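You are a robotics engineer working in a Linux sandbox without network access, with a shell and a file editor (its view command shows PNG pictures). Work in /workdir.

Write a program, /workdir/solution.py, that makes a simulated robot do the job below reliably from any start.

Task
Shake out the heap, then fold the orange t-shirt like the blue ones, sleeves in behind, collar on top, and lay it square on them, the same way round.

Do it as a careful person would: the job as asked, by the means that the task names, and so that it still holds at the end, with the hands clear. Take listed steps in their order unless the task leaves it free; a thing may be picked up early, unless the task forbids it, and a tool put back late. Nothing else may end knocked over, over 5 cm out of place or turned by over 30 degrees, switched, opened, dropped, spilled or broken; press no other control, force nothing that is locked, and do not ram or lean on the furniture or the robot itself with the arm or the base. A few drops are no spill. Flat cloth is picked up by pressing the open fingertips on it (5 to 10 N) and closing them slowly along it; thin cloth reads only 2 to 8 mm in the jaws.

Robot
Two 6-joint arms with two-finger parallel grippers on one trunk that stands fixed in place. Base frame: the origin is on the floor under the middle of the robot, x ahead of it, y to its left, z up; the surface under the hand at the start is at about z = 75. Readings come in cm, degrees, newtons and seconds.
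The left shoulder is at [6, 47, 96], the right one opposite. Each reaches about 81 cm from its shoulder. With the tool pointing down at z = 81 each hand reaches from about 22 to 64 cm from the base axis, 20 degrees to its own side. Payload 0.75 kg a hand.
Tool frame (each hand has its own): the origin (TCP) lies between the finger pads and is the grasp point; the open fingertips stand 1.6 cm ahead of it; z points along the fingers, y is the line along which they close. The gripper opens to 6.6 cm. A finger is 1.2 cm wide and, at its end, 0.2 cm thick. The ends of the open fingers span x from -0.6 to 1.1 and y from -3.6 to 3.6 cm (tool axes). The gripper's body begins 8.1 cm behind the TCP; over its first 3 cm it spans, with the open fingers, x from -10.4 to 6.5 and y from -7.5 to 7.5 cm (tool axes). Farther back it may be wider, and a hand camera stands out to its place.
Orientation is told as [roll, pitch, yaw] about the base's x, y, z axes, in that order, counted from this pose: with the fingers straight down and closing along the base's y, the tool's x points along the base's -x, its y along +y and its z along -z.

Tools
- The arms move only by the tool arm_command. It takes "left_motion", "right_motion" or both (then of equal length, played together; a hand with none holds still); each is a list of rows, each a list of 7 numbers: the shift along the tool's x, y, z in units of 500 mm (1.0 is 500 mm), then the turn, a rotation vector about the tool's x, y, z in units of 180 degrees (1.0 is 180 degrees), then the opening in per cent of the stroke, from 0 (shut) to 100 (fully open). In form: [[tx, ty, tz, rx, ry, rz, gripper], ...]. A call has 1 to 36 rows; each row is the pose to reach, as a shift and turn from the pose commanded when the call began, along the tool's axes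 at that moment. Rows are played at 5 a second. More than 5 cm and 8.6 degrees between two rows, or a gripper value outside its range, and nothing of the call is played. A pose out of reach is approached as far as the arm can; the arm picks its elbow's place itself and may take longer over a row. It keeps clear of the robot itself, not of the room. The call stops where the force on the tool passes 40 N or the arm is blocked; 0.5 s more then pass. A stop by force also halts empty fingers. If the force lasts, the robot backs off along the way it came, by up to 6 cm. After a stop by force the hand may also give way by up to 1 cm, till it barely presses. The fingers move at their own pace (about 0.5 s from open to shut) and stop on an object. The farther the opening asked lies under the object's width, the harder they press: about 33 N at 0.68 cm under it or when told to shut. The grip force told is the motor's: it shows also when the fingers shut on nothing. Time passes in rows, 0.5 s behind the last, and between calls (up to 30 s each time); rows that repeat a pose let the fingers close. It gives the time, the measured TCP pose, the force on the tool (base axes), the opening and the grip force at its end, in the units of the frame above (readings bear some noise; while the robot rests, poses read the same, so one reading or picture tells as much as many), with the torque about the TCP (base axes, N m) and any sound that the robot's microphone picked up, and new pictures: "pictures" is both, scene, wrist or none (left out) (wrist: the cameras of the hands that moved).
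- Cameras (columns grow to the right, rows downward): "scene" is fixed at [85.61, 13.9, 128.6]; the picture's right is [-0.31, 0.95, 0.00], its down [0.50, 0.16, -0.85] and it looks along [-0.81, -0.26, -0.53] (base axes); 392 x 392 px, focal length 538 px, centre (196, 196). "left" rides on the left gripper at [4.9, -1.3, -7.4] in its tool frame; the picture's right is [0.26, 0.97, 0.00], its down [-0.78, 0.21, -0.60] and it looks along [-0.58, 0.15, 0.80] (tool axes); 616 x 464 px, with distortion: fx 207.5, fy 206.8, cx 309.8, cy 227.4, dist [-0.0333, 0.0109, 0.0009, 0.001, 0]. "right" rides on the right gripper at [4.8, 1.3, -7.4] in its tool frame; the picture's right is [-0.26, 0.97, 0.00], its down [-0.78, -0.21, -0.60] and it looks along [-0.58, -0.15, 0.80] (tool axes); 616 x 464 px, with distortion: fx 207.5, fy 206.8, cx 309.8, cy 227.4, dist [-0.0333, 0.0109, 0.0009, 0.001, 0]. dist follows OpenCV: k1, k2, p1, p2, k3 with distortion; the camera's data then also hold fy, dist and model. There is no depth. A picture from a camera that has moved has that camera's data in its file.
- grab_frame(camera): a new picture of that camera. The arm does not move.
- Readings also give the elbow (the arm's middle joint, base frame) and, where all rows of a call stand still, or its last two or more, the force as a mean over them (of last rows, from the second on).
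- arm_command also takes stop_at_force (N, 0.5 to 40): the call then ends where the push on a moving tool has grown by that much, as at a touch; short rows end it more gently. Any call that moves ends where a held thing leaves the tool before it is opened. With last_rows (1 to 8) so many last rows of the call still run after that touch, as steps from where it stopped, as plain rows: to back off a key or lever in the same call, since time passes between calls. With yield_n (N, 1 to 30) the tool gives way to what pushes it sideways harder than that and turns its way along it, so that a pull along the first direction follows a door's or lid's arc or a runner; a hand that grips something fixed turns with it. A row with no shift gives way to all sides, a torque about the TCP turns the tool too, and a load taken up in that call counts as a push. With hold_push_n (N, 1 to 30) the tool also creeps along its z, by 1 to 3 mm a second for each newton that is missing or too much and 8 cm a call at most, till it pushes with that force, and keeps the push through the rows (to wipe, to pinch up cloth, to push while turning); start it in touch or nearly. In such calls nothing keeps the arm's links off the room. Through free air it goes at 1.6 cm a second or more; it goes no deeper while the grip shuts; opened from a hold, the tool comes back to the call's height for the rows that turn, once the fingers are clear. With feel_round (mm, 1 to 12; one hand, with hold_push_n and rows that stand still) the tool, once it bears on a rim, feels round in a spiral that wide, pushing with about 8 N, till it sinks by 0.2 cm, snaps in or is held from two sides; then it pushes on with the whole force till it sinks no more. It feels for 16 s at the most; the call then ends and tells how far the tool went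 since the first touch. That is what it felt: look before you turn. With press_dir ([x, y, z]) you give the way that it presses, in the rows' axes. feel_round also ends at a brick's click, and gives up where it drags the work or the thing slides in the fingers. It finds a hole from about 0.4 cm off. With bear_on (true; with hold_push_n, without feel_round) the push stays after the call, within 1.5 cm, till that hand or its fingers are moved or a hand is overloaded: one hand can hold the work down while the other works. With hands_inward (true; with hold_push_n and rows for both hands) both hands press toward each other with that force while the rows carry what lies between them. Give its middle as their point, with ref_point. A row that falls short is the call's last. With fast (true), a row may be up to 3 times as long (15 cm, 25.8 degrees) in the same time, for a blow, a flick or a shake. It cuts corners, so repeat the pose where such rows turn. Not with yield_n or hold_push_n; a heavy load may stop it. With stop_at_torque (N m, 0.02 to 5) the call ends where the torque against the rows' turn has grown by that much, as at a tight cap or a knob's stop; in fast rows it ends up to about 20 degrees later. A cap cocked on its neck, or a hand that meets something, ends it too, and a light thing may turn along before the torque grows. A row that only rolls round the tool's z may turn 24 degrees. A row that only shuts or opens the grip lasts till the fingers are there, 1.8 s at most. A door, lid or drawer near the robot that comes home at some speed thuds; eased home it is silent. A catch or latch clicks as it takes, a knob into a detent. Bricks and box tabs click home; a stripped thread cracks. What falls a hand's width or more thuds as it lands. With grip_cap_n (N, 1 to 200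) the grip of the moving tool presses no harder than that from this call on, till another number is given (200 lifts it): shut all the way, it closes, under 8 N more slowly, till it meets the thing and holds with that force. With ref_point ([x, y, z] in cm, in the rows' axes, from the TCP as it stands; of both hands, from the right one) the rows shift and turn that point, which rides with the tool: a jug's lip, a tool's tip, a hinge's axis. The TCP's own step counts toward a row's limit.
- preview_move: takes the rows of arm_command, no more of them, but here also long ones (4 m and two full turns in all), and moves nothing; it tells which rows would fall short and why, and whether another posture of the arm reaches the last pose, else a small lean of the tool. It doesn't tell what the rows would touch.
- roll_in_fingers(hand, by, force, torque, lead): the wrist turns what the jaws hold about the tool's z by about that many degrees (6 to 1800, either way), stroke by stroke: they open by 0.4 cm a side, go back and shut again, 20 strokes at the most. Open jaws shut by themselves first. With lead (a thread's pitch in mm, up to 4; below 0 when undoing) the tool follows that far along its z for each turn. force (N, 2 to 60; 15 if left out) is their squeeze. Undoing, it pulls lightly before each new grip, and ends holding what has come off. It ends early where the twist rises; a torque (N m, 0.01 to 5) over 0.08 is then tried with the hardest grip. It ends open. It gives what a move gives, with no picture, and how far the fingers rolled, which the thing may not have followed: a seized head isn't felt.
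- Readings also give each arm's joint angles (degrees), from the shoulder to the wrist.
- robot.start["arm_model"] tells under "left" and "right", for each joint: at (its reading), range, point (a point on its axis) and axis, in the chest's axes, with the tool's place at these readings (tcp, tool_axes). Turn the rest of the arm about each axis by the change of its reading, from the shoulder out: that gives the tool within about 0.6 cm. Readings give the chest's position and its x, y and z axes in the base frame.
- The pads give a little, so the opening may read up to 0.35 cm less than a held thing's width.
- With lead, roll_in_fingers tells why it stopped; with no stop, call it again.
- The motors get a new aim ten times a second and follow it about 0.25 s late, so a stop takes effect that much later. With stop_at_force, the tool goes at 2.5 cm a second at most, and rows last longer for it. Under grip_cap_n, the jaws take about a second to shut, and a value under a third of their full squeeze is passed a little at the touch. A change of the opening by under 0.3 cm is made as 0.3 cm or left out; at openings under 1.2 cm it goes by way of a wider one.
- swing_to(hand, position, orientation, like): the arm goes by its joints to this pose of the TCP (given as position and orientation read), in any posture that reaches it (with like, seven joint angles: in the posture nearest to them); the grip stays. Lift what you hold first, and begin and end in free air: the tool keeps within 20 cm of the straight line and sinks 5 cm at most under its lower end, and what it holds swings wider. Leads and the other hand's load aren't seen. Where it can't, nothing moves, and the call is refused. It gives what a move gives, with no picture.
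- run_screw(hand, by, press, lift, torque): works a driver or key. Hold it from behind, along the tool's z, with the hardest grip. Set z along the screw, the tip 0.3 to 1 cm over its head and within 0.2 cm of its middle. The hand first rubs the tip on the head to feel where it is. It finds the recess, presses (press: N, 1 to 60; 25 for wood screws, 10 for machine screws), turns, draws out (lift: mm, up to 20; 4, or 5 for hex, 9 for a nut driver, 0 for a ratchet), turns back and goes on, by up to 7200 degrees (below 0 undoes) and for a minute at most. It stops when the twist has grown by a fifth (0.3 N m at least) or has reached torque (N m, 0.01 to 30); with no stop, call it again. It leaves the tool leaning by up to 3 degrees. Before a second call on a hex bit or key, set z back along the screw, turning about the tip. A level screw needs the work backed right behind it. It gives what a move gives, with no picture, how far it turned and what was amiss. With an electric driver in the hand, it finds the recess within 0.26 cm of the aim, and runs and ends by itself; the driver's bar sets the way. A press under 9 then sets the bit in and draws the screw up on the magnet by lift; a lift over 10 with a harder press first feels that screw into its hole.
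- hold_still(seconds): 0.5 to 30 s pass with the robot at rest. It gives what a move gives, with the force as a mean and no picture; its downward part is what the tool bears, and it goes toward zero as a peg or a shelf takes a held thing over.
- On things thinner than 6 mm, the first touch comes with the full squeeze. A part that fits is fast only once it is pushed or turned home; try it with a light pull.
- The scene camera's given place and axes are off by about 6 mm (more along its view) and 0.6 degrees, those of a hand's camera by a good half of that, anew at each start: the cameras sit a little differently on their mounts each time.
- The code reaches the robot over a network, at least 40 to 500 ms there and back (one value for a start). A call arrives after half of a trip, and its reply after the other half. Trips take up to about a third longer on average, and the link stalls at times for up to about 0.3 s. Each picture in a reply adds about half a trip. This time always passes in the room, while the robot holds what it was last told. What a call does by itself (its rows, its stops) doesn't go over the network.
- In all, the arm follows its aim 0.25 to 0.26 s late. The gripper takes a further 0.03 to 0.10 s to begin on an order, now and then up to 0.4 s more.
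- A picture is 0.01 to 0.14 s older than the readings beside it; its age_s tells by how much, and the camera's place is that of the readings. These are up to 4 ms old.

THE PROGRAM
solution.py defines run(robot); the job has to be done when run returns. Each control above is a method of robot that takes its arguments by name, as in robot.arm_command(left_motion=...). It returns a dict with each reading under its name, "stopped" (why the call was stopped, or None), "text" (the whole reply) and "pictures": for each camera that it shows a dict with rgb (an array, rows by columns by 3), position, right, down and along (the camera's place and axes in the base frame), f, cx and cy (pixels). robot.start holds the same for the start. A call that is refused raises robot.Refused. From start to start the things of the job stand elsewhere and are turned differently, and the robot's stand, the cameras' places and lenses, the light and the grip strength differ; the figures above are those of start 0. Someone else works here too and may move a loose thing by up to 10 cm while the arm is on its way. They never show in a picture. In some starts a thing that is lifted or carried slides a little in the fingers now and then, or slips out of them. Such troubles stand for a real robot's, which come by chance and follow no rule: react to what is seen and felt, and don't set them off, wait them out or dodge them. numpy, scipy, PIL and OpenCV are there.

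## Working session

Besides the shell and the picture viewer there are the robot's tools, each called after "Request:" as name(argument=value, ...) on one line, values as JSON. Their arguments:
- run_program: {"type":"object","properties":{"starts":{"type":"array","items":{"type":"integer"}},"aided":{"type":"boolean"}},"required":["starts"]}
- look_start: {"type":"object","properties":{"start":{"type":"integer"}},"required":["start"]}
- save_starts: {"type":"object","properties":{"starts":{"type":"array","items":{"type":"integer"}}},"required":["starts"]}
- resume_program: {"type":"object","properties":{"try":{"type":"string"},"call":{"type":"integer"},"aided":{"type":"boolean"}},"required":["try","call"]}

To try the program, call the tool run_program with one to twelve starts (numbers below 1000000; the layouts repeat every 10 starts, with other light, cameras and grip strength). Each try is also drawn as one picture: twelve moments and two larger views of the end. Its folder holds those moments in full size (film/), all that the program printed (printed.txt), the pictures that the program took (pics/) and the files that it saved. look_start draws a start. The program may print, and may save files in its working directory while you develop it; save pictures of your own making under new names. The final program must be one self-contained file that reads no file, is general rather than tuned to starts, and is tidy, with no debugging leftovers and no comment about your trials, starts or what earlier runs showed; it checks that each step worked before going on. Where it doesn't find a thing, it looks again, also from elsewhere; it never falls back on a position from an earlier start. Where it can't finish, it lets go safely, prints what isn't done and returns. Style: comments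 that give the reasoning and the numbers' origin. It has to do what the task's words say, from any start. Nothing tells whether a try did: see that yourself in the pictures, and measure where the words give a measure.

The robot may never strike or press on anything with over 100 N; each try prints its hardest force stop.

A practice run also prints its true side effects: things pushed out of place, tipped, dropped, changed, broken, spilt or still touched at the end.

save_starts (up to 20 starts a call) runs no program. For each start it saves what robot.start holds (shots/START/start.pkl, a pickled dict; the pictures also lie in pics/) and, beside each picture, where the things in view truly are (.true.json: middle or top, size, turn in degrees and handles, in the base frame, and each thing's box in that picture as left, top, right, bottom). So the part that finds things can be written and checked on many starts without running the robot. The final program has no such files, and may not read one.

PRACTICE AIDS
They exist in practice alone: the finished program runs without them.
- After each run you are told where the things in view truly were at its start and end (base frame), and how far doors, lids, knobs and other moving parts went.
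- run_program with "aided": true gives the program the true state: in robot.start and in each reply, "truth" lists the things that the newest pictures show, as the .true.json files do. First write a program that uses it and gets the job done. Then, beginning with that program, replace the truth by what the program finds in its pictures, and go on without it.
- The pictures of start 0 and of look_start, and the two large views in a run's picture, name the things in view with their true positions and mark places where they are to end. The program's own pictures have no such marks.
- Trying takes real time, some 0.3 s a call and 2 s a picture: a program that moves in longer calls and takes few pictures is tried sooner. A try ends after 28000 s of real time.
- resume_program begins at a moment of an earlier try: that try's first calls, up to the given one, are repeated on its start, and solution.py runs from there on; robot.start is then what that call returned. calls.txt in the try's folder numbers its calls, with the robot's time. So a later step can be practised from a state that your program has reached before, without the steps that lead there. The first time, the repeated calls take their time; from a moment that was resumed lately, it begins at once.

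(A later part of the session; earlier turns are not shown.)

```bash
cd /workdir; cat src/10_geom.py; cat dev/hook.py dev/carry.py
```

```text
import contextlib
import itertools
from dataclasses import dataclass, replace

import cv2
import numpy as np
from scipy import ndimage
from scipy.spatial import cKDTree
from scipy.spatial.transform import Rotation

HANDS = ("left", "right")
SIDE = {"left": 1, "right": -1}
OTHER = {"left": "right", "right": "left"}
TABLE_Z = 75.0
TIP = 1.6       # the fingertips stand this far ahead of the TCP
STROKE = 6.6    # opening of the gripper at 100 per cent
UP = np.array([0.0, 0.0, 1.0])
TOOL_DOWN = np.diag([-1.0, 1.0, -1.0])


class Trouble(Exception):
    """A step did not work; the caller looks again and decides anew."""


class OutOfReach(Trouble):
    """No place or pose was found for a pinch; nothing has moved."""


class Missed(Trouble):
    """A pinch came up empty; the cloth lies about as it did."""


# ---------------------------------------------------------------- geometry

def unit(v):
    v = np.asarray(v, float)
    return v / np.linalg.norm(v, axis=-1, keepdims=True)


def heading(degrees):
    return np.array([np.cos(np.radians(degrees)), np.sin(np.radians(degrees))])


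def azimuth(v):
    return float(np.degrees(np.arctan2(v[1], v[0])))


def wrap(degrees):
    return (degrees + 180.0) % 360.0 - 180.0


def turn(rotvec):
    return cv2.Rodrigues(np.asarray(rotvec, float))[0]


def rotvec(matrix):
    return Rotation.from_matrix(matrix).as_rotvec()


def at(xy, height):
    """The point over xy at this height above the table."""
    return np.array([xy[0], xy[1], TABLE_Z + height])


def attitude(yaw, lean=0.0, toward=0.0):
    """Tool axes: fingers down and yawed, then leaning toward an azimuth."""
    dx, dy = heading(toward)
    return (turn(np.radians(lean) * np.array([dy, -dx, 0.0]))
            @ turn(np.radians(yaw) * UP) @ TOOL_DOWN)


@dataclass(frozen=True)
class Pose:
    """Place and axes of a TCP, and the opening of its fingers in cm."""
    p: np.ndarray
    axes: np.ndarray
    opening: float = 0.0

    def moved(self, shift):
        return replace(self, p=self.p + np.asarray(shift, float))

    def opened(self, opening):
        return replace(self, opening=opening)

    @property
    def tip(self):
        return self.p + TIP * self.axes[:, 2]


def tip_pose(tip, axes, opening=0.0):
    """The pose that puts the point between the fingertips at tip."""
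    return Pose(np.asarray(tip, float) - TIP * axes[:, 2], axes, opening)


# Corners of the gripper's rails, camera and motor housing, from the fingertips.
BULK = np.array([[x, sign * y, -9.7] for x, y in ((3.5, 7.5), (-3.5, 7.5), (6.5, 3), (-10.4, 3))
                 for sign in (1, -1)])


def bulk(pose):
    return pose.tip + BULK @ pose.axes.T


def stand_lack(p, axes):
    """How far a hand that reads as p, axes has to rise before the robot lets it near its stand.

    The stand ends at x = 17.3 and z = 83.3; the robot keeps 3 cm above it.
    """
    x, _, z = bulk(Pose(p, axes)).T
    return max(0.0, (86.5 - 5 * np.maximum(x - 17.8, 0) - z).max())


def swing(a, b):
    """The shortest turn, as a rotation vector, that takes direction a to b."""
    axis = np.cross(a, b)
    return axis * np.arctan2(np.linalg.norm(axis), a @ b) / (np.linalg.norm(axis) + 1e-12)


def blend(a, b, part, long_way=False):
    """The pose this part of the way from a to b; the wrist may roll the long way round."""
    lean = swing(a.axes[:, 2], b.axes[:, 2])
    roll = rotvec((turn(lean) @ a.axes).T @ b.axes)[2]
    if long_way:
        roll -= np.copysign(2 * np.pi, roll)
    return tip_pose(a.tip + part * (b.tip - a.tip),
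                    turn(part * lean) @ a.axes @ turn(part * roll * UP),
                    a.opening + part * (b.opening - a.opening))


class Arm:
    """Kinematics of one arm, with the errors that its readings leave out.

    errors holds six joint offsets, a turn and a shift of the camera on its
    mount (tool axes) and a shift of the arm's foot; radians and cm.
    """

    ERROR_SPREAD = np.r_[np.radians([1.2, 0.6, 0.8, 3, 3, 3]), np.radians([0.35] * 3),
                         [0.25] * 3, 0.8, 0.8, 0.3]

    def __init__(self, model, chest, chest_axes):
        to_base = np.array(chest_axes, float).T
        self.joints = [i for i, axis in enumerate(model["axis"]) if any(axis)]
        self.rest = np.radians(model["at"])[self.joints]
        self.limits = np.radians(model["range"])[self.joints]
        self.points = np.array(model["point"])[self.joints] @ to_base.T + chest
        self.directions = unit(np.array(model["axis"])[self.joints] @ to_base.T)
        self.tcp = to_base @ model["tcp"] + chest
        self.tool = turn(rotvec(to_base @ np.array(model["tool_axes"]).T))
        self.shoulder = self.points[1]
        self.hand_length = np.linalg.norm(self.tcp - self.points[4])
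        self.length = (np.linalg.norm(self.points[2] - self.points[1])
                       + np.linalg.norm(self.points[4] - self.points[2]))
        # The shoulder's stop keeps the upper arm above the level; 2 degrees are spared.
        self.lowest_rise = (np.arcsin(unit(self.points[2] - self.shoulder)[2])
                            - (self.limits[1, 1] - self.rest[1]) + np.radians(2))
        self.errors = np.zeros(len(self.ERROR_SPREAD))
        self.cast = None    # its camera's colour cast, from its first picture

    def forward(self, q):
        """TCP, tool axes and each joint's point and direction at these angles."""
        r, t = np.eye(3), np.zeros(3)
        points, directions = [], []
        for point, direction, angle in zip(self.points, self.directions, q - self.rest):
            points.append(r @ point + t)
            directions.append(r @ direction)
            step = turn(direction * angle)
            t, r = t + r @ (point - step @ point), r @ step
        return r @ self.tcp + t, r @ self.tool, np.array(points), np.array(directions)

    def inverse(self, p, axes, q):
        """Angles near q that give this pose (damped least squares), or None."""
        for _ in range(40):
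            here, tool, points, directions = self.forward(q)
            miss = np.r_[p - here, 20 * cv2.Rodrigues(axes @ tool.T)[0].ravel()]
            if np.linalg.norm(miss) < 0.02:
                return q
            jac = np.vstack([np.cross(directions, here - points).T, 20 * directions.T])
            step = jac.T @ np.linalg.solve(jac @ jac.T + 0.3 * np.eye(6), miss)
            q = q + step * min(1.0, 0.4 / np.abs(step).max())
        return None

    def readings_for(self, pose, q):
        """The joint readings at which the hand truly has this pose, or None."""
        offsets = self.errors[:6]
        # A joint that has come to rest at its stop may stay there.
        low = np.minimum(self.limits[:, 0] + 0.01, q - 0.002)
        high = np.maximum(self.limits[:, 1] - 0.01, q + 0.002)
        q = self.inverse(pose.p - self.errors[12:], pose.axes, q + offsets)
        if q is None:
            return None
        q = q - offsets
        return q if ((q > low) & (q < high)).all() else None

    def corrected(self, q, p, axes):
        """Where a frame on the hand truly is that reads as p, axes at angles q."""
        read_p, read_axes = self.forward(q)[:2]
        true_p, true_axes = self.forward(q + self.errors[:6])[:2]
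        change = true_axes @ read_axes.T
        return true_p + self.errors[12:] + change @ (p - read_p), change @ axes

    def reaches(self, pose):
        """Whether the pose leaves 1.5 cm of stretch and 8 degrees of wrist bend to spare."""
        wrist = pose.p - self.hand_length * pose.axes[:, 2] - self.shoulder
        distance = np.linalg.norm(wrist)
        if distance > self.length - 1.5:
            return False
        # Upper arm and forearm are equally long, and the elbow is up.
        slope, bend = np.arcsin(wrist[2] / distance), np.arccos(distance / self.length)
        forearm = np.r_[np.cos(slope - bend) * unit(wrist[:2]), np.sin(slope - bend)]
        return (slope + bend > self.lowest_rise
                and forearm @ pose.axes[:, 2] > np.cos(self.limits[4, 1] - np.radians(8)))

    def eased(self, pose):
        """The nearest pose in reach: leaned, and raised if its body would then touch the table."""
        for _ in range(4):
            leaned = self.leaned(pose)
            lack = TABLE_Z + 2.5 - bulk(leaned)[:, 2].min()
            if lack < 0.1:
                break
            pose = pose.moved(0.7 * lack * UP)
        return leaned

    def leaned(self, pose):
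        """The pose, leaned away from the shoulder about the fingertips as far as reach needs."""
        if self.reaches(pose):
            return pose
        full = swing(pose.axes[:, 2], unit(pose.tip - self.shoulder))
        low, high = 0.0, 1.0
        for _ in range(9):
            part = (low + high) / 2
            if self.reaches(tip_pose(pose.tip, turn(part * full) @ pose.axes)):
                high = part
            else:
                low = part
        return tip_pose(pose.tip, turn(high * full) @ pose.axes, pose.opening)

    def posture(self, pose):
        """Joint readings for the pose with the wrist rolled either way, or None."""
        for roll in (0.0, 2.0, -2.0):
            q = self.readings_for(pose, np.r_[self.rest[:5], roll])
            if q is not None:
                return q
        return None


# ======== development hooks (never part of the final file) ========
import pickle, time, os, sys, traceback
np.set_printoptions(precision=1, suppress=True, linewidth=200)
class Spy:
    def __init__(s, robot):
        s.r = robot; s.Refused = robot.Refused; s.log = []; s.calls = []; s.tag = ''; s.truth = robot.start.get('truth')
        s.start = dict(robot.start); s.resumed = 'arm_model' not in robot.start; s.t0 = time.time()
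        s.last = s.start; s.body = None; s.lines = []; s.dbg = []; s.base = 0; s.job = None; s.blue = None
        if s.resumed:
            s.start['arm_model'] = pickle.load(open('/workdir/shots/0/start.pkl', 'rb'))['arm_model']
            s.start['chest position'] = [0, 0.01, 96.]; s.start['chest axes'] = np.eye(3).tolist()
    def say(s, *a): s.lines.append('#%d t%.0f ' % (s.base + len(s.calls), s.last['t']) + ' '.join(str(x) for x in a))
    def _keep(s, name, kw, r):
        slim = {k: v for k, v in r.items() if k not in ('pictures', 'truth', 'arm_model')}
        s.calls.append(dict(name=name, kw=kw, reply=slim, tag=s.tag))
        if 'left_position' in r: s.last = r
        if r.get('truth') is not None:
            s.truth = r['truth']
            for t in s.truth:
                if 'blue' in t.get('name', '') and t['centre'][2] > 77: s.blue = t
        for cam, p in (r.get('pictures') or {}).items():
            p = dict(p); p['rgb'] = cv2.imencode('.jpg', p['rgb'], [cv2.IMWRITE_JPEG_QUALITY, 97, cv2.IMWRITE_JPEG_SAMPLING_FACTOR, cv2.IMWRITE_JPEG_SAMPLING_FACTOR_444])[1]
            s.log.append(dict(tag=s.tag, cam=cam, pic=p, truth=r.get('truth'), call=s.base + len(s.calls), read={k: v for k, v in s.last.items() if k not in ('pictures', 'truth', 'arm_model')}))
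        ex = [l for l in r['text'].split('\n') if l.strip() and not l.startswith(('left_', 'right_', 't:', 'chest', 'left joints allow', 'right joints allow'))]
        if ex and name != 'grab_frame': s.say('TEXT', str(ex)[:300])
        return r
    def __getattr__(s, name):
        f = getattr(s.r, name)
        if time.time() - s.t0 > CAP: raise TimeoutError('cap')
        return lambda **kw: s._keep(name, kw, f(**kw))
    def shirt(s):
        for t in s.truth or []:
            if 'orange' in t.get('name', ''): return t
    def note(s, tag, hands=HANDS):
        b = s.body; L = s.last
        s.say(tag, *['| %s tip %s F %s w %.2f' % (h[0], b.pose(h).tip, np.array(L[h + '_force']), b.width(h)) for h in hands])
    def scene(s, tag):
        s.tag = tag; im = s.grab_frame(camera='scene')['pictures']['scene']['rgb']
        s.dbg.append(dict(tag='scene ' + tag, call=s.base + len(s.calls), im=im[..., ::-1].copy()))
    def shot(s, hand, tag):
        s.tag = tag; im = s.body.view(hand).rgb
        s.dbg.append(dict(tag=hand + ' ' + tag, call=s.base + len(s.calls), im=im[:300, 130:490, ::-1].copy()))
    def mark(s, **k):
        for d in s.dbg[::-1]:
            if 'views' in d: d.setdefault('marks', []).append(k); return
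    def save(s):
        pickle.dump(s.log, open('log.pkl', 'wb')); pickle.dump(s.calls, open('calls.pkl', 'wb')); pickle.dump(s.dbg, open('dbg.pkl', 'wb'))
        pickle.dump({h: a.errors for h, a in s.body.arms.items()}, open('cal.pkl', 'wb'))
        pickle.dump({k: v for k, v in vars(s.job).items() if isinstance(v, (np.ndarray, int, float, bool))} | ({'pile_': (s.job.pile.frame.origin, s.job.pile.frame.angle, s.job.pile.size, s.job.pile.top, s.job.pile.star)} if isinstance(s.job.pile, Packet) else {}), open('job.pkl', 'wb'))
        open('log.txt', 'w').write('\n'.join(s.lines) + '\n')
        print('real %.0f s, robot %.0f s, %d calls, %d pictures' % (time.time() - s.t0, s.last['t'], len(s.calls), len(s.log)))
def wrap_method(cls, name, before=None, after=None):
    f = getattr(cls, name)
    def g(self, *a, **k):
        if before: before(self, *a, **k)
        try: r = f(self, *a, **k)
        except Trouble as e:
            if not getattr(e, 'told', 0): e.told = 1; SPY.say('TROUBLE in', name, e)
            raise
        if after: after(self, r, *a, **k)
        return r
    setattr(cls, name, g)
def instrument(s):
    wrap_method(Body, 'view', after=lambda b, v, h: setattr(v, 'index', len(s.log) - 1))
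    def sight(self, r, views, height=0.5):
        s.dbg.append(dict(tag=s.tag, call=s.base + len(s.calls), views=[v.index for v in views], height=height, truth=s.shirt()))
    wrap_method(Sight, '__init__', after=sight)
    def lay(self, r, sight):
        s.mark(poly=self.frame.place(SHIRT), text='s%.0f o%.2f m%.1f%s' % (self.score(self.frame), self.overlap, np.abs(self.off).max(), ' UP' * int(self.face_up)))
        s.say('lay at', self.frame.origin, 'angle %.0f score %.0f overlap %.2f worst %.1f up %d sh %d hem %d' % (self.frame.angle, self.score(self.frame), self.overlap, np.abs(self.off).max(), self.face_up, self.shows_shoulders, self.shows_hem), 'open', (s.shirt() or {}).get('lies_open'))
    wrap_method(Lay, '__init__', after=lay)
    def pinch(self, stances, **k):
        for h, (p, d) in stances.items():
            s.mark(line=[p.tip[:2] - d * p.opening / 2, p.tip[:2] + d * p.opening / 2])
            s.say('pinch', h, p.tip, 'yaw %.0f lean %.0f' % (yaw_of(p.axes), np.degrees(np.arccos(-p.axes[2, 2]))))
    wrap_method(Hands, 'pinch', before=pinch, after=lambda self, r, st, **k: s.note('pinched', st))
    wrap_method(Job, 'foldable', after=lambda self, r, *a: r or s.say('PRINT not foldable'))
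    wrap_method(Hands, 'let_go', before=lambda self, aw, *a, **k: s.note('let go', aw))
    for n in [n for n in vars(Job) if not n.startswith('_') and callable(getattr(Job, n)) and n not in QUIET]:
        def before(self, *a, n=n, **k): s.tag = n; s.say('>', n)
        wrap_method(Job, n, before=before)
    wrap_method(Job, 'trail', after=lambda self, r, *a: s.say('trail length %.1f' % r[1], s.shirt() and s.shirt()['own_corners']))
    wrap_method(Job, 'fold_half', before=lambda self, f, m: profile(s, f, m))
    wrap_method(Job, 'choose_bench', after=lambda self, r, *a: s.say('bench', self.bench))
QUIET = ('plan_side', 'plan_half', 'foldable', 'pinch_end', 'look', 'pile_hand', 'note_free', 'floor', 'pile_views', 'hang')
RESUME = None; CAP = 3000
def run(robot):
    global SPY
    s = SPY = Spy(robot); job = s.job = Job(s); b = s.body = job.hands
    instrument(s); checked(s, job)
    import builtins
    globals()['print'] = lambda *a: (s.say('PRINT', *a), builtins.print(*a) if 'real' in str(a[0]) or 'FAILED' in str(a[0]) else None)
    if RESUME:
        d, s.base = RESUME
        for h, e in pickle.load(open('/workdir/runs/%s/cal.pkl' % d, 'rb')).items(): b.arms[h].errors = e
        vars(job).update(pickle.load(open('/workdir/runs/%s/job.pkl' % d, 'rb')))
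        if job.free is not None: job.note_free(job.free)
        if hasattr(job, 'pile_'):
            p = job.pile = Packet.__new__(Packet); o, a, p.size, p.top, p.star = job.pile_; p.frame = Frame(o, a)
        for h in HANDS:
            if b.width(h) < 1.0: b.opening[h] = 0.0
    try: experiment(s, job)
    except Exception as e:
        s.say('FAILED', traceback.format_exc()[-700:] if not isinstance(e, Trouble) else e); print('FAILED', repr(e)[:100])
    finally: s.save()
def profile(s, frame, mask):
    P = frame.local(MAP.xy[mask]); out = []
    for u in (-4, -9, -14, -19, -24, -29, -32):
        q = P[np.abs(P[:, 0] - u) < 0.3, 1]
        out.append('%.1f/%.1f' % (q.max(), q.min()) if len(q) else '-')
    s.say('profile', *out, 'u %.1f..%.1f' % (P[:, 0].min(), P[:, 0].max()))
    s.mark(poly=frame.place([(0, 8.1), (0, -8.1), (-33.5, -8.1), (-33.5, 8.1)]))
def packet_note(self, r, views, colour, heights):
    s = SPY
    del s.dbg[len(s.dbg) - len(heights) - 1:-1]
    s.dbg[-1]['colour'] = colour; s.dbg[-1]['tag'] = 'packet ' + colour
    s.mark(poly=self.frame.place(self.size / 2 * [[1, 1], [1, -1], [-1, -1], [-1, 1]]), text='%.1fx%.1f top %.1f' % (*self.size, self.top))
    s.say('packet', colour, self.frame.origin, 'angle %.0f' % wrap(self.frame.angle), 'size', self.size, 'top', self.top, 'star', self.star, 'fill %.2f' % (area(self.mask) / self.size.prod()))
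wrap_method(Packet, '__init__', after=packet_note)
_pi = Packet.__init__
def _pinit(self, views, colour, heights):
    n = len(SPY.dbg)
    try: _pi(self, views, colour, heights)
    except Trouble: del SPY.dbg[n + 1:]; raise
Packet.__init__ = _pinit

def verdict(s, job):
    t, b = s.shirt(), s.blue
    if not t or not b: return
    F = Frame(np.array(b['centre'][:2]), b['yaw'] + 90)
    s.say('TRUE corners', F.local(np.array(t['corners'])[:, :2]).round(1).tolist(), 'neck', F.local(t['neck'][:2]), 'top', t['top_z'], 'pile seen', F.local(job.pile.frame.origin), '%.0f' % wrap(job.pile.frame.angle - F.angle))
_pb = Packet.bounds
def checked(s, job):
    def after(self, r, views, colour, heights):
        if colour == 'orange' and heights[0] > 4:
            pile = job.pile; s.mark(poly=pile.corners())
            s.say('edges', (self.bounds(pile.frame) - np.outer([-.5, .5], pile.size)).ravel(), 'turn %.0f' % wrap(self.frame.angle - pile.frame.angle)); verdict(s, job)
    wrap_method(Packet, '__init__', after=after)
def watch(s,job,target,tag,move=True):
    h=job.hands
    if move:
        tip=at((target[0]+2,max(target[1]+30,-14)),20); d=np.array(target)-tip; d[2]+=4
        lean=np.degrees(np.arccos(-unit(d)[2])); h.move({'left':[tip_pose(tip,attitude(azimuth(d)+180,lean,azimuth(d)))]})
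    s.tag=tag; im=h.view('left').rgb
    s.dbg.append(dict(tag=tag,call=s.base+len(s.calls),im=im[:200,200:430,::-1][::-1,::-1].copy()))
def side(s,job,tag,pile):
    h=job.hands; tip=at(pile+[0,30],16); h.move({'left':[tip_pose(tip,attitude(-90,72,-90))]})
    s.tag=tag; im=h.view('left').rgb
    s.dbg.append(dict(tag=tag,call=s.base+len(s.calls),im=im[:200,200:430,::-1].copy()))
def prepare(s,job,centre):
    pile=Packet(job.pile_views(),'blue',np.arange(3,4.6,0.5)); job.pile=pile.frame.origin; s.dbg.pop()
    P=Packet(job.hands.survey(centre,0.5),'orange',np.arange(1,4,0.5)); return P,pile
def judge(s,job,pile):
    V=job.pile_views(pile.frame.origin); Q=Packet(V,'orange',np.arange(5,9,0.5)); s.mark(poly=pile.frame.place(pile.size/2*[[1,1],[1,-1],[-1,-1],[-1,1]]))
    s.say('edges',(Q.bounds(pile.frame)-np.outer([-.5,.5],pile.size)).ravel(),'fill %.2f'%(area(Q.mask)/Q.size.prod()),'top_z',s.shirt()['top_z'])
def hang_lay(s,job,P,pile,uv,rel,depth,opening,length,short,jiggle=0,lean=0):
    hands,hand,F=job.hands,'right',P.frame
    p=F.place(P.size/2*uv); d=heading(F.angle+rel)
    held=hands.pinch({hand:hands.stance(hand,Bite(p,F.angle+rel,depth,opening),slack=0)},clearance=5,alone=True)[hand]
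    high=pile.top+length+5
    hands.carry({hand:[tip_pose(at(p+a*d,z),held.axes) for a,z in ((5,10),(0.6*length,high))]},step=3); s.scene('hang')
    yaw=yaw_of(held.axes)+pile.frame.angle-F.angle; d=heading(pile.frame.angle+rel); q=pile.frame.place(pile.size/2*uv)+short*d
    over=lambda a,z,l=0:tip_pose(at(q+a*d,z),attitude(yaw,l,azimuth(d)))
    hands.carry({hand:[over(length,high)]},step=3,rest=3)
    hands.carry({hand:[over(k*length,pile.top+2+z*(length-2),l*lean) for k,z,l in ((1,1,0),(.7,.75,.5))]},step=2.5); side(s,job,'half down',job.pile)
    hands.carry({hand:[over(k*length,pile.top+2.5+z*(length-2),l*lean) for k,z,l in ((.22,.3,1),(0,0,1))]},step=2.5,rest=1); side(s,job,'down',job.pile)
    if jiggle:
        c=hands.pose(hand); hands.carry({hand:[c.moved(np.r_[k*jiggle*d,0]) for k in (1,-1,1,-1,0)]},step=4.8)
    hands.let_go({hand:-0.5*d},4.5); side(s,job,'free',job.pile)
def top(s,job,tag,xy):
    h=job.hands; h.move({'left':[h.overlook('left',np.array(xy,float),-105,30)]}); s.tag=tag; im=h.view('left').rgb
    s.dbg.append(dict(tag=tag,call=s.base+len(s.calls),im=im[:260,160:460,::-1].copy()))
def tow_path(P,pile,uv,rel,inset,straight,ell=16,k=12):
    """rel: direction from the pinch into the packet, in its own axes"""
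    F=P.frame; a0=F.angle+rel+180; a1=pile.frame.angle+rel+180
    p0=F.place(P.size/2*uv)-inset*heading(a0); p1=pile.frame.place(pile.size/2*uv)-inset*heading(a1)
    q0=p0-ell*heading(a0); q3=p1-(ell+straight)*heading(a1)
    q1=q0+k*heading(a0); q2=q3-k*heading(a1)
    t=np.linspace(0,1,15)[:,None]
    Q=(1-t)**3*q0+3*t*(1-t)**2*q1+3*t*t*(1-t)*q2+t**3*q3
    D=unit((1-t)**2*(q1-q0)+2*t*(1-t)*(q2-q1)+t*t*(q3-q2))
    ang=np.degrees(np.unwrap(np.arctan2(D[:,1],D[:,0]))); ang+=a0-ang[0]
    pts=list(zip(Q+ell*D,ang))
    pts+=[(p1-d*heading(a1),ang[-1]) for d in np.linspace(straight,0,6)[1:]]
    return pts
def tow(s,job,P,pile,uv,rel,depth,opening,inset,straight=12,low=3.5,over=4,k=12,edge=0,brel=0):
    hands,hand,F=job.hands,'right',P.frame
    p=F.place(P.size/2*uv+edge)
    held=hands.pinch({hand:hands.stance(hand,Bite(p,F.angle+brel,depth,opening),slack=15)},clearance=5,alone=True)[hand]
    pts=tow_path(P,pile,uv,rel,inset,straight,k=k); y0=yaw_of(held.axes)-pts[0][1]; way=[]
    for xy,a in pts:
        gap=np.linalg.norm(np.maximum(np.abs(pile.frame.local(xy))-pile.size/2,0))
        z=np.interp(gap,[3,10],[4+over,low]); way.append(tip_pose(at(xy,z),attitude(y0+a)))
    s.say('path',[tuple(np.round(w.tip).astype(int).tolist()) for w in way[::2]])
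    way[-1]=way[-1].moved((2.5-over)*UP)
    hands.carry({hand:way[1:8]},step=3); s.scene('turning')
    hands.carry({hand:way[8:13]},step=3); side(s,job,'before',job.pile+[8,22])
    hands.carry({hand:way[13:17]},step=2.5); side(s,job,'climb',job.pile+[3,8])
    hands.carry({hand:way[17:]},step=2.5,rest=1); side(s,job,'down',job.pile)
    hands.let_go({hand:-0.5*heading(pile.frame.angle+rel)},4.0)
def side(s,job,tag,pile):
    h=job.hands; tip=at(pile+[0,30],18); h.move({'left':[tip_pose(tip,attitude(-90,66,-90))]})
    s.tag=tag; im=h.view('left').rgb
    s.dbg.append(dict(tag=tag,call=s.base+len(s.calls),im=im[:220,190:440,::-1][::-1,::-1].copy()))
def blue(s):
    return [(t['centre'][:2],t['yaw']) for t in s.truth or [] if 'blue' in t['name']]
def mk(o,a,size):
    p=Packet.__new__(Packet); p.frame=Frame(np.array(o,float),a); p.size=np.array(size); return p
def climb(s,job,packet,pinch,heights,straight=None,stops=(),step=2.5):
    """heights: (distance of the pinch from its goal, height)"""
    hands,hand,pile=job.hands,'right',job.pile; goal=pile.frame; held=hands.pose(hand)
    frames=Tow(packet,pinch).best_way(goal,job.room(),pile,hands.arms[hand].shoulder[:2])
    xy=np.array([f.place(pinch) for f in frames]); left=np.r_[np.cumsum(np.linalg.norm(np.diff(xy,axis=0),axis=1)[::-1])[::-1],0]
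    yaw=round((yaw_of(held.axes)-packet.frame.angle)/15)*15; ang=np.degrees(np.unwrap(np.radians([f.angle for f in frames])))
    def pose(d): return tip_pose(at([np.interp(-d,-left,xy[:,i]) for i in (0,1)],np.interp(d,*np.array(heights).T)),attitude(yaw+np.interp(-d,-left,ang)))
    ds=list(np.arange(0,left[0]-3,3))[::-1]; way=[]
    s.say('angles',[(d,round(wrap(np.interp(-d,-left,ang)-goal.angle))) for d in (30,24,18,12,6)])
    for d in ds:
        way.append(pose(d))
        if d in stops or d==0:
            hands.carry({hand:way},step=step+0.9,rest=1); way=[]
            if stops: side(s,job,'%d to go'%d,goal.origin+[3,3]); s.say(d,blue(s))
    hands.let_go({hand:-0.5*goal.u},4.0)
    judge(s,job,pile); s.say(blue(s))
```

```bash
cd /workdir; dev/brief.sh 046 170 | cut -c1-200 | head -90; cat dev/brief.sh; cat dev/dbg.py | head -60
```

```text
== 046_start60

#24 bench [42.5 0. ]
#36 [55.7 -5. ] a57 s24 o0.24 w22.2 up 0 sh 0 hem 0 -> HEAP
#65 [47.2 6.8] a31 s44 o0.58 w15.4 up 0 sh 1 hem 0 -> HANG
#82 [59.2 0.8] a2 s107 o0.95 w1.0 up 0 sh 1 hem 1
#106 profile 8.2/-7.1 8.1/-7.1 7.9/-6.7 7.7/-6.5 7.5/-6.1 7.3/-5.7 6.8/-5.6 u -36.2..-1.3
#120 packet orange [30.9 0.2] a-175 size [16.8 15.3] top 3.0 star [-4. 1.] fill 0.94
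#141 packet orange [ 43.8 -44.4] a-21 size [16.6 16.3] top 6.5 star [-4. 0.] fill 0.91
#141 edges [ 0.7 -0.5 1.1 -0. ] turn -7
#141 TRUE corners [[8.7, 7.9], [-4.7, 7.6], [-7.7, -6.4], [7.3, -9.4]] neck [ 9.2 -0.5] top 82.9 pile seen [0.6 0.1] -1
== 046_start61

#24 bench [42. 0.]
#36 [47.3 0.1] a44 s24 o0.25 w20.0 up 0 sh 0 hem 0 -> HEAP
#65 [48.5 8.7] a38 s60 o0.64 w15.8 up 0 sh 1 hem 0 -> HANG
#82 [59.4 -0.4] a-0 s108 o0.95 w1.8 up 0 sh 1 hem 1
#106 profile 7.7/-7.7 8.5/-7.7 8.3/-7.3 7.4/-7.2 7.4/-7.0 7.3/-6.9 7.3/-6.7 u -34.6..-0.9
#120 packet orange [30.8 0.1] a180 size [17.4 15.6] top 3.0 star [-3.8 0.2] fill 0.95
#141 packet orange [ 44. -42.4] a-10 size [16.7 15.8] top 7.0 star [-3.4 0.2] fill 0.93
#141 edges [ 0.9 -1.3 2.1 -1.3] turn -9
#141 TRUE corners [[11.0, 5.4], [-5.0, 7.4], [-7.9, -7.0], [6.9, -9.9]] neck [ 9.2 -2.9] top 83.1 pile seen [0. 0.6] -3
== 046_start62

#24 bench [42.5 0. ]
#36 [44.8 6.3] a63 s24 o0.25 w20.2 up 0 sh 0 hem 0 -> HEAP
#65 [48.3 5.6] a27 s43 o0.57 w16.4 up 0 sh 1 hem 0 -> HANG
#82 [59.3 0.5] a3 s109 o0.95 w1.0 up 0 sh 1 hem 1
#105 profile 7.7/-7.5 7.8/-7.4 7.7/-7.3 7.4/-7.5 6.9/-7.7 6.2/-8.1 5.9/-7.7 u -35.3..-0.4
#119 packet orange [31.3 -1.7] a-171 size [17.2 15.8] top 2.5 star [-3.6 -0.9] fill 0.94
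#140 packet orange [ 43. -31.8] a4 size [17.6 16.2] top 6.0 star [-4.3 -1.3] fill 0.94
#140 edges [-0.5 0.2 0.5 0.5] turn 5
#140 TRUE corners [[7.9, -7.0], [6.2, 8.6], [-8.4, 7.3], [-8.2, -7.0]] neck [ 8.9 -0.4] top 82.5 pile seen [ 0.6 -0.1] -2
== 046_start63

#24 bench [38.5 -4. ]
#36 [39.5 1.6] a45 s24 o0.26 w20.2 up 0 sh 0 hem 0 -> HEAP
#65 [44.7 4.5] a38 s62 o0.65 w12.9 up 0 sh 1 hem 0 -> HANG
#82 [56.1 -4. ] a-0 s105 o0.94 w2.1 up 0 sh 1 hem 1
#100 FAILED the left hand has not arrived
#100 PRINT FAILED Trouble('the left hand has not arrived')
== 046_start64

#24 bench [39.5 -3. ]
#36 [ 50.7 -18. ] a19 s23 o0.25 w23.1 up 0 sh 0 hem 0 -> HEAP
#65 [45.1 3.1] a29 s49 o0.61 w13.1 up 0 sh 1 hem 0 -> HANG
#82 [56.6 -3.3] a-0 s113 o0.95 w1.0 up 0 sh 1 hem 1
#105 profile 8.5/-6.7 8.9/-8.3 8.7/-7.7 8.5/-7.9 8.5/-8.1 7.7/-8.3 7.3/-8.3 u -34.8..-0.2
#119 packet orange [29. -3.5] a-177 size [17.8 18.2] top 2.0 star [-4.1 -0.1] fill 0.89
#140 packet orange [ 36.5 -46.2] a15 size [17.9 17.8] top 5.5 star [-4.3 -0.2] fill 0.93
#140 edges [-1.3 0.1 0.4 2.7] turn 11
#140 TRUE corners [[6.9, -5.6], [5.2, 10.5], [-10.0, 8.3], [-7.1, -7.9]] neck [7.8 3.8] top 82.6 pile seen [-0.5 -0.3] -2
#140 FAILED the shirt does not lie square on the pile
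#140 PRINT FAILED Trouble('the shirt does not lie square on the pile')
== 046_start65

#24 bench [38.5 -5. ]
#36 [ 18.3 -16.8] a-112 s23 o0.28 w21.3 up 0 sh 0 hem 0 -> HEAP
#65 [42.9 2.3] a34 s46 o0.58 w12.1 up 0 sh 1 hem 0 -> HANG
#82 [55.4 -4.9] a0 s110 o0.95 w1.8 up 0 sh 1 hem 1
#100 FAILED the left hand has not arrived
#100 PRINT FAILED Trouble('the left hand has not arrived')
== 046_start66

#24 bench [42. 0.]
#36 [49.4 10.7] a42 s23 o0.25 w20.3 up 0 sh 0 hem 0 -> HEAP
#65 [47.7 9.1] a36 s63 o0.61 w16.3 up 0 sh 1 hem 0 -> HANG
#82 [58.4 -0.3] a3 s99 o0.93 w2.9 up 0 sh 1 hem 1 -> HANG
#99 [59.3 1.9] a2 s108 o0.95 w1.4 up 0 sh 1 hem 1
#123 profile 7.9/-7.1 7.9/-7.3 7.9/-7.2 7.7/-7.2 7.7/-7.0 7.8/-7.0 7.2/-6.5 u -34.9..-0.9
#137 packet orange [30.9 0.9] a-175 size [17.6 15.9] top 2.5 star [-3.3 0.5] fill 0.96
#158 packet orange [ 41.6 -31.1] a11 size [17.9 15.7] top 6.0 star [-3.4 -0.1] fill 0.90
#158 edges [-0.1 0.4 0.5 1.5] turn 9
#158 TRUE corners [[8.4, -5.8], [6.6, 9.9], [-7.0, 6.3], [-7.9, -7.6]] neck [8.4 0.9] top 83.2 pile seen [-0.1 -0.3] -2
== 046_start67

#24 bench [39. -4.]
#36 [43.2 -0.8] a34 s23 o0.25 w20.1 up 0 sh 0 hem 0 -> HEAP
#65 [41.1 3.8] a35 s48 o0.62 w9.9 up 0 sh 1 hem 0 -> HANG
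#82 [56.4 -4.5] a1 s106 o0.94 w2.2 up 0 sh 1 hem 1 -> HANG
#99 [55.9 -2.7] a3 s104 o0.94 w2.2 up 0 sh 1 hem 1
#136 profile 7.8/-9.1 8.6/-9.0 8.3/-8.7 8.0/-8.7 7.7/-8.2 7.1/-7.5 6.5/-7.2 u -34.8..-0.6
#136 FAILED the strip is not straight
#136 PRINT FAILED Trouble('the strip is not straight')
== 046_start68

#24 bench [42.5 0. ]
#36 [57.1 8.8] a39 s24 o0.25 w20.0 up 0 sh 0 hem 0 -> HEAP
#65 [49.6 8.5] a38 s63 o0.66 w15.7 up 0 sh 1 hem 0 -> HANG
#82 [59.8 0. ] a-0 s103 o0.94 w1.7 up 0 sh 1 hem 1
#!/bin/bash
# brief.sh run : one line for each event that matters
for d in /workdir/runs/$1*; do echo "== $(basename $d)"; grep "lay at\|PRINT\|profile\|packet orange\|edges\|TRUE\|> hang_and_lay\|> pick_\|FAILED\|bench" $d/log.txt | grep -v "> choose" | sed 's/ t[0-9]* / /; s/PRINT Trying again://; s/score /s/; s/overlap /o/; s/worst /w/; s/angle /a/; s/lay at //; s/> hang_and_lay/HANG/; s/> pick_from_heap/HEAP/; s/> pick_to_turn/TURN/; s/ open .*//; s/  */ /g' | awk '{ if ($2=="HANG"||$2=="HEAP"||$2=="TURN") printf " -> %s", $2; else printf "\n%s", $0 } END {print ""}' | cut -c1-${2:-150}; done
# dbg.py runprefix "selector(list of entries)" cols px/cm [window]  -> pics/a.png ; one group of pictures for each start
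exec(open('/workdir/dev/common.py').read())
def render(d,e,log,arms,s,win):
    if 'im' in e:
        H=int(win[0]*2*s); return cv2.resize(e['im'],(int(H*e['im'].shape[1]/e['im'].shape[0]),H),interpolation=cv2.INTER_AREA)[:,:int(win[1]*2*s)]
    V=[]
    for i in e['views']:
        l=log[i]; pic=dict(l['pic']); pic['rgb']=cv2.imdecode(pic['rgb'],1); a=arms[l['cam']]
        V.append(View(pic,a,np.radians(l['read'][l['cam']+'_joint angles'])[a.joints]))
    S=Sight(V,e['height']); m=S.piece(e.get('colour','orange'))
    c=(MAP.xy[m].min(0)+MAP.xy[m].max(0))/2 if m.any() else np.array([42.,-5])
    g=Grid((c[0]-win[0],c[0]+win[0]),(c[1]-win[1],c[1]+win[1]),s); o=mosaic(V[-1:] if ONE else V,g,e['height']); ticks(o,g); outline_on(o,g,m)
    t=e['truth']; row=28
    if t and 'own_corners' in t:
        for k,p in enumerate(t['own_corners']): dot_on(o,g,p,r=2,text=str(k))
        dot_on(o,g,t['neck'],(255,0,255),2)
    for k in e.get('marks',[]):
        if 'poly' in k: poly_on(o,g,k['poly'],(255,255,0))
        if 'line' in k: poly_on(o,g,k['line'],(255,255,255),False); [dot_on(o,g,p,(255,255,255),2) for p in k['line']]
        if 'text' in k: cv2.putText(o,k['text'],(3,row),0,0.42,(255,255,255),1); row+=13
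    return o
ONE=os.environ.get('ONE')
ims=[];lab=[]; s=float(sys.argv[4]); win=eval(sys.argv[5]) if len(sys.argv)>5 else (22,25)
for pre in sys.argv[1].split(','):
  for d in sorted(glob.glob('/workdir/runs/%s*'%pre),key=lambda d:(d.split('_start')[0],int(d.split('start')[-1]))):
    if not os.path.exists(d+'/dbg.pkl'): continue
    D=pickle.load(open(d+'/dbg.pkl','rb')); log=pickle.load(open(d+'/log.pkl','rb')); arms=new_arms()
    for h,e in pickle.load(open(d+'/cal.pkl','rb')).items(): arms[h].errors=e
    T=lambda *tags:[e for e in D if any(t in e['tag'] for t in tags)]
    for e in eval(sys.argv[2]):
        ims.append(render(d,e,log,arms,s,win)); lab.append('%s #%d %s'%(d.split('start')[-1],e['call'],e['tag']))
cv2.imwrite('/workdir/pics/a.png',sheet(ims,int(sys.argv[3]),labels=lab)); print(len(ims))
```

```bash
cd /workdir; cat src/27_shirt.py; cat dev/t16.py
```

```text
# ---------------------------------------------------------------- the shirt

@dataclass(frozen=True)
class Frame:
    """Axes on the table: u points to a garment's collar, v to the left of that."""
    origin: np.ndarray
    angle: float

    @property
    def u(self):
        return heading(self.angle)

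    @property
    def v(self):
        return heading(self.angle + 90)

    def place(self, uv):
        return self.origin + np.asarray(uv, float) @ np.array([self.u, self.v])

    def local(self, xy):
        return (np.asarray(xy, float) - self.origin) @ np.array([self.u, self.v]).T


def mirror(half):
    """A whole outline from its left half."""
    half = np.array(half, float)
    return np.vstack([half, half[::-1] * [1, -1]])


# The outline of the shirt laid flat, as (u, v) in cm from the middle between
# the collar's tips: nape, collar's tip, shoulder seam, the cuff's upper and
# lower corners, armpit, the hem's corner.
SHIRT = mirror([(-1.5, 2.0), (0, 4.2), (-3.1, 10.8), (-9.3, 20.3), (-15.4, 16.3), (-14.0, 12.4), (-33.5, 12.4)])
LENGTH = 33.5


def outline(mask):
    """Table coordinates along the mask's outline."""
    contours = cv2.findContours(np.uint8(mask), cv2.RETR_EXTERNAL, cv2.CHAIN_APPROX_NONE)[0]
    return MAP.place(max(contours, key=len)[:, 0])


def along_polygon(polygon):
    """Points about 1 cm apart on a polygon's sides, and the outward normals there."""
    points, normals = [], []
    for a, b in zip(polygon, np.roll(polygon, -1, 0)):
        count = round(np.linalg.norm(b - a))
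        points += [a + (b - a) * (i + 0.5) / count for i in range(count)]
        normals += [unit([(b - a)[1], (a - b)[0]])] * count
    return np.array(points), np.array(normals)


class Lay:
    """How the shirt lies: the flat pattern, placed so that most of its edge meets the outline.

    A folded-over part only takes away from the outline, so the cloth has to
    lie inside the pattern, while the pattern may well stand out beyond it.
    """

    EDGE, NORMALS = along_polygon(SHIRT)

    def __init__(self, sight):
        self.mask = sight.piece("orange")
        self.cloth = MAP.xy[self.mask]
        self.distance = cv2.GaussianBlur(MAP.distance(self.mask), (0, 0), 2)
        self.outward = -np.dstack(np.gradient(self.distance)) * MAP.per_cm
        self.frame = max((self.refined(frame) for frame in self.guesses()), key=self.score)
        self.matched, self.off = self.meets(self.frame)[:2]
        pattern = MAP.draw(self.frame.place(SHIRT))
        self.overlap = area(pattern & self.mask) / area(pattern | self.mask)
        inner = MAP.distance(self.mask) < -1.0
        self.face_up = area(inner & (sight.votes["yellow"] > 0.5 * sight.seen)) > 3

    def guesses(self):
        """The best few placings of a coarse search over all turns and shifts."""
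        centre = self.cloth.mean(0)
        grid = Grid(centre[0] + np.array([-45, 45]), centre[1] + np.array([-45, 45]), 1.5)
        cloth = MAP.sample(self.mask, grid.xy)
        # Summed over the pattern, the Laplacian gives the length of shared edge.
        worth = 0.2 * cloth - 5.5 * cv2.Laplacian(cv2.GaussianBlur(cloth, (0, 0), 1.5), -1)
        small = Grid((-24, 24), (-24, 24), 1.5)
        found = []
        for angle in range(0, 360, 5):
            frame = Frame(0.5 * LENGTH * heading(angle), angle)
            scores = cv2.matchTemplate(worth, np.float32(small.draw(frame.place(SHIRT))), cv2.TM_CCORR)
            _, score, _, corner = cv2.minMaxLoc(scores)
            found.append((score, Frame(frame.origin + grid.place(corner) - 24, angle)))
        return [frame for _, frame in sorted(found, key=lambda f: -f[0])[:16]]

    def meets(self, frame):
        """For each point of the pattern's edge: how well the outline runs there, and how far off."""
        points = frame.place(self.EDGE)
        normals = frame.place(self.NORMALS) - frame.origin
        off = MAP.sample(self.distance, points)
        facing = sum(MAP.sample(self.outward[..., i], points) * normals[:, i] for i in range(2))
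        return np.exp(-(off / 1.3) ** 2) * np.clip(2 * facing - 1, 0, 1), off, points, normals

    def refined(self, frame):
        for _ in range(12):
            weight, off, points, normals = self.meets(frame)
            arms = points - frame.origin
            jac = np.c_[normals, arms[:, 0] * normals[:, 1] - arms[:, 1] * normals[:, 0]]
            step = np.linalg.solve(jac.T @ (weight[:, None] * jac) + np.diag([1, 1, 100]),
                                   -jac.T @ (weight * off))
            frame = Frame(frame.origin + step[:2], wrap(frame.angle + np.degrees(step[2])))
        return frame

    def score(self, frame):
        beyond = self.mask & (MAP.distance(MAP.draw(frame.place(SHIRT))) > 1.0)
        return self.meets(frame)[0].sum() - 0.3 * area(beyond)

    def edge_at(self, uv, outward):
        """The place where the outline crosses the line through uv in this direction."""
        steps = np.arange(-4, 4, 0.1)
        line = self.frame.place(uv + steps[:, None] * unit(outward))
        inside = np.flatnonzero(MAP.sample(self.distance, line) < 0)
        if not len(inside):
            raise OutOfReach("the shirt's edge is not where its pattern has it")
        return line[inside[-1]]

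    def shows(self, u, v):
        """Whether the outline follows the pattern round both (u, v) and (u, -v)."""
        near = [np.linalg.norm(self.EDGE - (u, side * v), axis=1) < 2.5 for side in (1, -1)]
        return (self.score(self.frame) > 38 and self.overlap > 0.5
                and all(np.abs(self.off[part]).mean() < 1.6 for part in near))

    @property
    def shows_shoulders(self):
        return self.shows(-2.5, 9.5)

    @property
    def shows_hem(self):
        return self.shows(-LENGTH, 10.5)

    def flat(self, slack):
        """The body has to match closely; the sleeves are tubes and may be short by slack."""
        sleeve = np.abs(self.EDGE[:, 1]) > 12.5
        return (self.overlap > 0.89 and np.abs(self.off[~sleeve]).max() < 2.2
                and np.abs(self.off[sleeve]).max() < slack)

    @property
    def centre(self):
        return self.frame.place((-LENGTH / 2, 0))
"""whole job on the kinematic stand-in with ideal pictures, for every layout's bench"""
exec(open('/workdir/dev/common.py').read()); exec(open('/workdir/dev/carry.py').read())
from fake import Fake
from types import SimpleNamespace as N
piles=[(42,-44.5,-102),(42.7,-41.8,-88),(42,-32,-89),(32,-46,-82),(38,-47,-85),(31,-44,-94),(42,-32,-86),(38,-41,-79),(42,-33,-83),(32,-52,-81)]
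for k in eval(sys.argv[1]):
    f='/workdir/dev/free%d.pkl'%k
    if not os.path.exists(f):
        S=Sight(views_of('035_start2%d'%k,lambda L:L[:12]),1.0); shirt=S.piece('orange'); spill=np.uint8((S.votes["orange"]>0)&(MAP.distance(shirt)<6))
        pickle.dump(S.bare|(cv2.dilate(spill|shirt,disc(1))>0),open(f,'wb'))
    fk=Fake(globals(),k); j=Job(fk); j.free=pickle.load(open(f,'rb')); j.note_free(j.free); j.choose_bench(); j.pile=mk(piles[k][:2],piles[k][2]+90,(16.7,16)); out=[]
    def lean(p): return '%.0f/%.0f'%(yaw_of(p.axes),np.degrees(np.arccos(-p.axes[2,2])))
    h=j.hands; P=h.pinch; LG=h.let_go
    h.pinch=lambda st,**kw:(out.append('P '+' '.join(x[0]+lean(p) for x,(p,_) in st.items())),P(st,**kw))[1]
    h.let_go=lambda aw,*a:(out.append('L '+' '.join(x[0]+lean(h.pose(x))+' z%.0f'%(h.pose(x).tip[2]-75) for x in aw)),LG(aw,*a))[1]
    for off in eval(sys.argv[2]):
      F=Frame(j.bench+[LENGTH/2,0]+off[:2],off[2]); out.clear()
      lay=N(frame=F,mask=MAP.draw(F.place(SHIRT)),edge_at=lambda uv,o:F.place(uv))
      masks=[MAP.draw(F.place([(0,7),(0,-7),(-17,-7.4),(-33.5,-12),(-33.5,12),(-17,7.4)])),MAP.draw(F.place([(0,7.3),(0,-7.3),(-33.8,-7.3),(-33.8,7.3)]))]; it=iter(masks)
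      j.look=lambda *a:N(piece=lambda c:masks[1])
      if not j.foldable(lay): out.append('!!unfoldable')
      for name,fn in [x for x in (('hang',lambda:j.hang_and_lay(lay,j.bench,*SHOULDERS)),('sides',lambda:j.fold_sides(lay)),('half',lambda:j.fold_half(F,masks[1])),('turn',lambda:j.pick_to_turn(lay)),('tow',lambda:j.tow_onto_pile(mk(F.place((-26.5,0)),F.angle+180,(17,16))))) if x[0] in os.environ.get('ONLY',x[0])]:
        try: fn()
        except Trouble as e: out.append('!!%s %s'%(name,e))
      print(k,j.bench,off,' | '.join(o for o in out if len(sys.argv)>3 or '!!' in o))
```

```bash
cd /workdir; ONLY=sides python dev/t16.py "range(10)" "[(0,0,0)]" v | cut -c1-220; grep -n "pinch\|TEXT\|let go\|TROUBLE" runs/046_start63/log.txt | tail -14 | cut -c1-220; diff <(sed -n '/^def side_folds/,/^class Job/p' src_v3/50_job.py) /dev/null | cut -c1-160
```

```text
0 [42.5  0. ] (0, 0, 0) P r180/5 l-30/15 | L r179/17 z2 l-30/15 z2 | P l-180/10 r15/25 | L l-178/19 z2 r15/25 z2
1 [42.  0.] (0, 0, 0) P r180/5 l45/25 | L r179/16 z2 l45/25 z2 | P l-180/10 r15/20 | L l-179/18 z2 r15/20 z2
2 [42.5  0. ] (0, 0, 0) P r180/5 l-30/15 | L r179/17 z2 l-30/15 z2 | P l-180/10 r15/25 | L l-178/19 z2 r15/25 z2
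3 [38.5 -4. ] (0, 0, 0) P r-0/0 | L r-0/1 z2 | P l-180/10 r-30/5 | L l-178/20 z2 r-30/5 z2
4 [39.5 -3. ] (0, 0, 0) P r-0/0 | L r-0/5 z2 | P l-180/10 r-0/5 | L l-178/19 z2 r0/5 z2
5 [38.5 -5. ] (0, 0, 0) P r-0/0 | L r-0/0 z2 | P l-180/10 r-30/5 | L l-178/22 z2 r-30/5 z2
6 [42.  0.] (0, 0, 0) P r180/5 l45/25 | L r179/16 z2 l45/25 z2 | P l-180/10 r15/20 | L l-179/18 z2 r15/20 z2
7 [39. -4.] (0, 0, 0) P r-0/0 | L r-0/2 z2 | P l-180/10 r-15/0 | L l-178/21 z2 r-15/0 z2
8 [42.5  0. ] (0, 0, 0) P r180/5 l-30/15 | L r179/17 z2 l-30/15 z2 | P l-180/10 r15/25 | L l-178/19 z2 r15/25 z2
9 [ 37. -11.] (0, 0, 0) P r-0/0 | L r-0/0 z2 | P l-180/10 r-180/15 | L l-177/33 z2 r180/15 z2
21:#65 t107 pinch left [34.4 10.6 75. ] yaw -52 lean 5
22:#65 t107 pinch right [48.1 -7.1 75. ] yaw 128 lean 5
23:#70 t116 pinched | l tip [33.5 11.  76. ] F [ 1.3 -1.1 -3.6] w 0.25 | r tip [46.7 -8.2 75.8] F [ 9.6  8.1 -3. ] w 0.28
24:#74 t126 let go | l tip [51.   6.6 77.6] F [-9.3  7.7  0.2] w 0.25 | r tip [ 50.2 -14.7  77.8] F [-7.1 -4.3  1.6] w 0.28
28:#82 t135 pinch right [ 46.8 -23.1  75. ] yaw -0 lean 0
29:#87 t145 pinched | r tip [ 46.  -22.9  75.8] F [ 1.1 -0.8 -3.4] w 0.23
30:#88 t148 let go | r tip [47.5 -3.3 78.3] F [4.4 3.3 1.3] w 0.23
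32:#91 t153 pinch left [46.8 15.1 75. ] yaw 180 lean 15
33:#91 t153 pinch right [27.8  6.9 75. ] yaw -0 lean 10
34:#96 t164 pinched | l tip [46.2 14.6 76.3] F [-4.4  4.1  0.3] w 0.25 | r tip [27.4  5.1 75.9] F [ 2.7  6.6 -2.6] w 0.30
35:#97 t167 TROUBLE in fold_in the left hand has not arrived
37:#98 t168 TEXT ['left hand out of reach, approached as far as the arm can: row 2 (row 2: the arm would meet the other arm; short by 1.5 cm and 4.0 degrees)', 'right hand out of reach, approached as far as the arm can: 
38:#99 t170 TEXT ['left hand out of reach, approached as far as the arm can: row 6 (row 6: the arm is stretched; short by 1.8 cm and 0.0 degrees)']
39:#100 t172 TEXT ['right hand out of reach, approached as far as the arm can: row 5 (row 5: the arm would meet the other arm; short by 1.5 cm and 0.0 degrees)', 'stops so far: 1', 'stopped in row 6 (right hand): the arm
1,26d0
< def side_folds(frame, mask):
<     """The next fold on each side of this outline: its sleeve, or else its hem's corner.
< 
<     An edge that lay at v comes to lie at 2 * half - v, and the fold's loop and
<     the bite take up some more.
<     """
<     points, folds = frame.local(outline(mask)), []
<     middle, half = span(points, -2 * LENGTH, -24)
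<     low = points[points[:, 0] < -24]
<     for side in (1, -1):
<         tip = points[(side * points[:, 1] - 0.1 * points[:, 0]).argmax()]
<         if side * tip[1] > 15:
<             folds.append(Fold(tip, (tip[0], side * (2 * HALF + 3.7) - tip[1]), 9))
<         # Nearer in, the corner has come over with the sleeve; a pinch would only roll the strip.
<         elif half + side * middle > 10 or (half > HALF + 0.8 and side * middle > 0):
<             # The whole fingertip has to come on the cloth, so 2.5 cm up from the corner.
<             corner = low[(side * low[:, 1] - 0.5 * low[:, 0]).argmax()]
<             above = low[np.abs(low[:, 0] - corner[0] - 2.5) < 1]
<             edge = above[(side * above[:, 1]).argmax()] if len(above) else corner
<             across = half - side * middle
<             wanted = min(HEM_HALF, 2 * HALF - across) if across <= 10 else HEM_HALF
<             folds.append(Fold(edge, (2.8 - LENGTH, side * (2 * wanted + 1.2 - 12.4)), 4))
<     return folds
< 
< 
< class Job:
```

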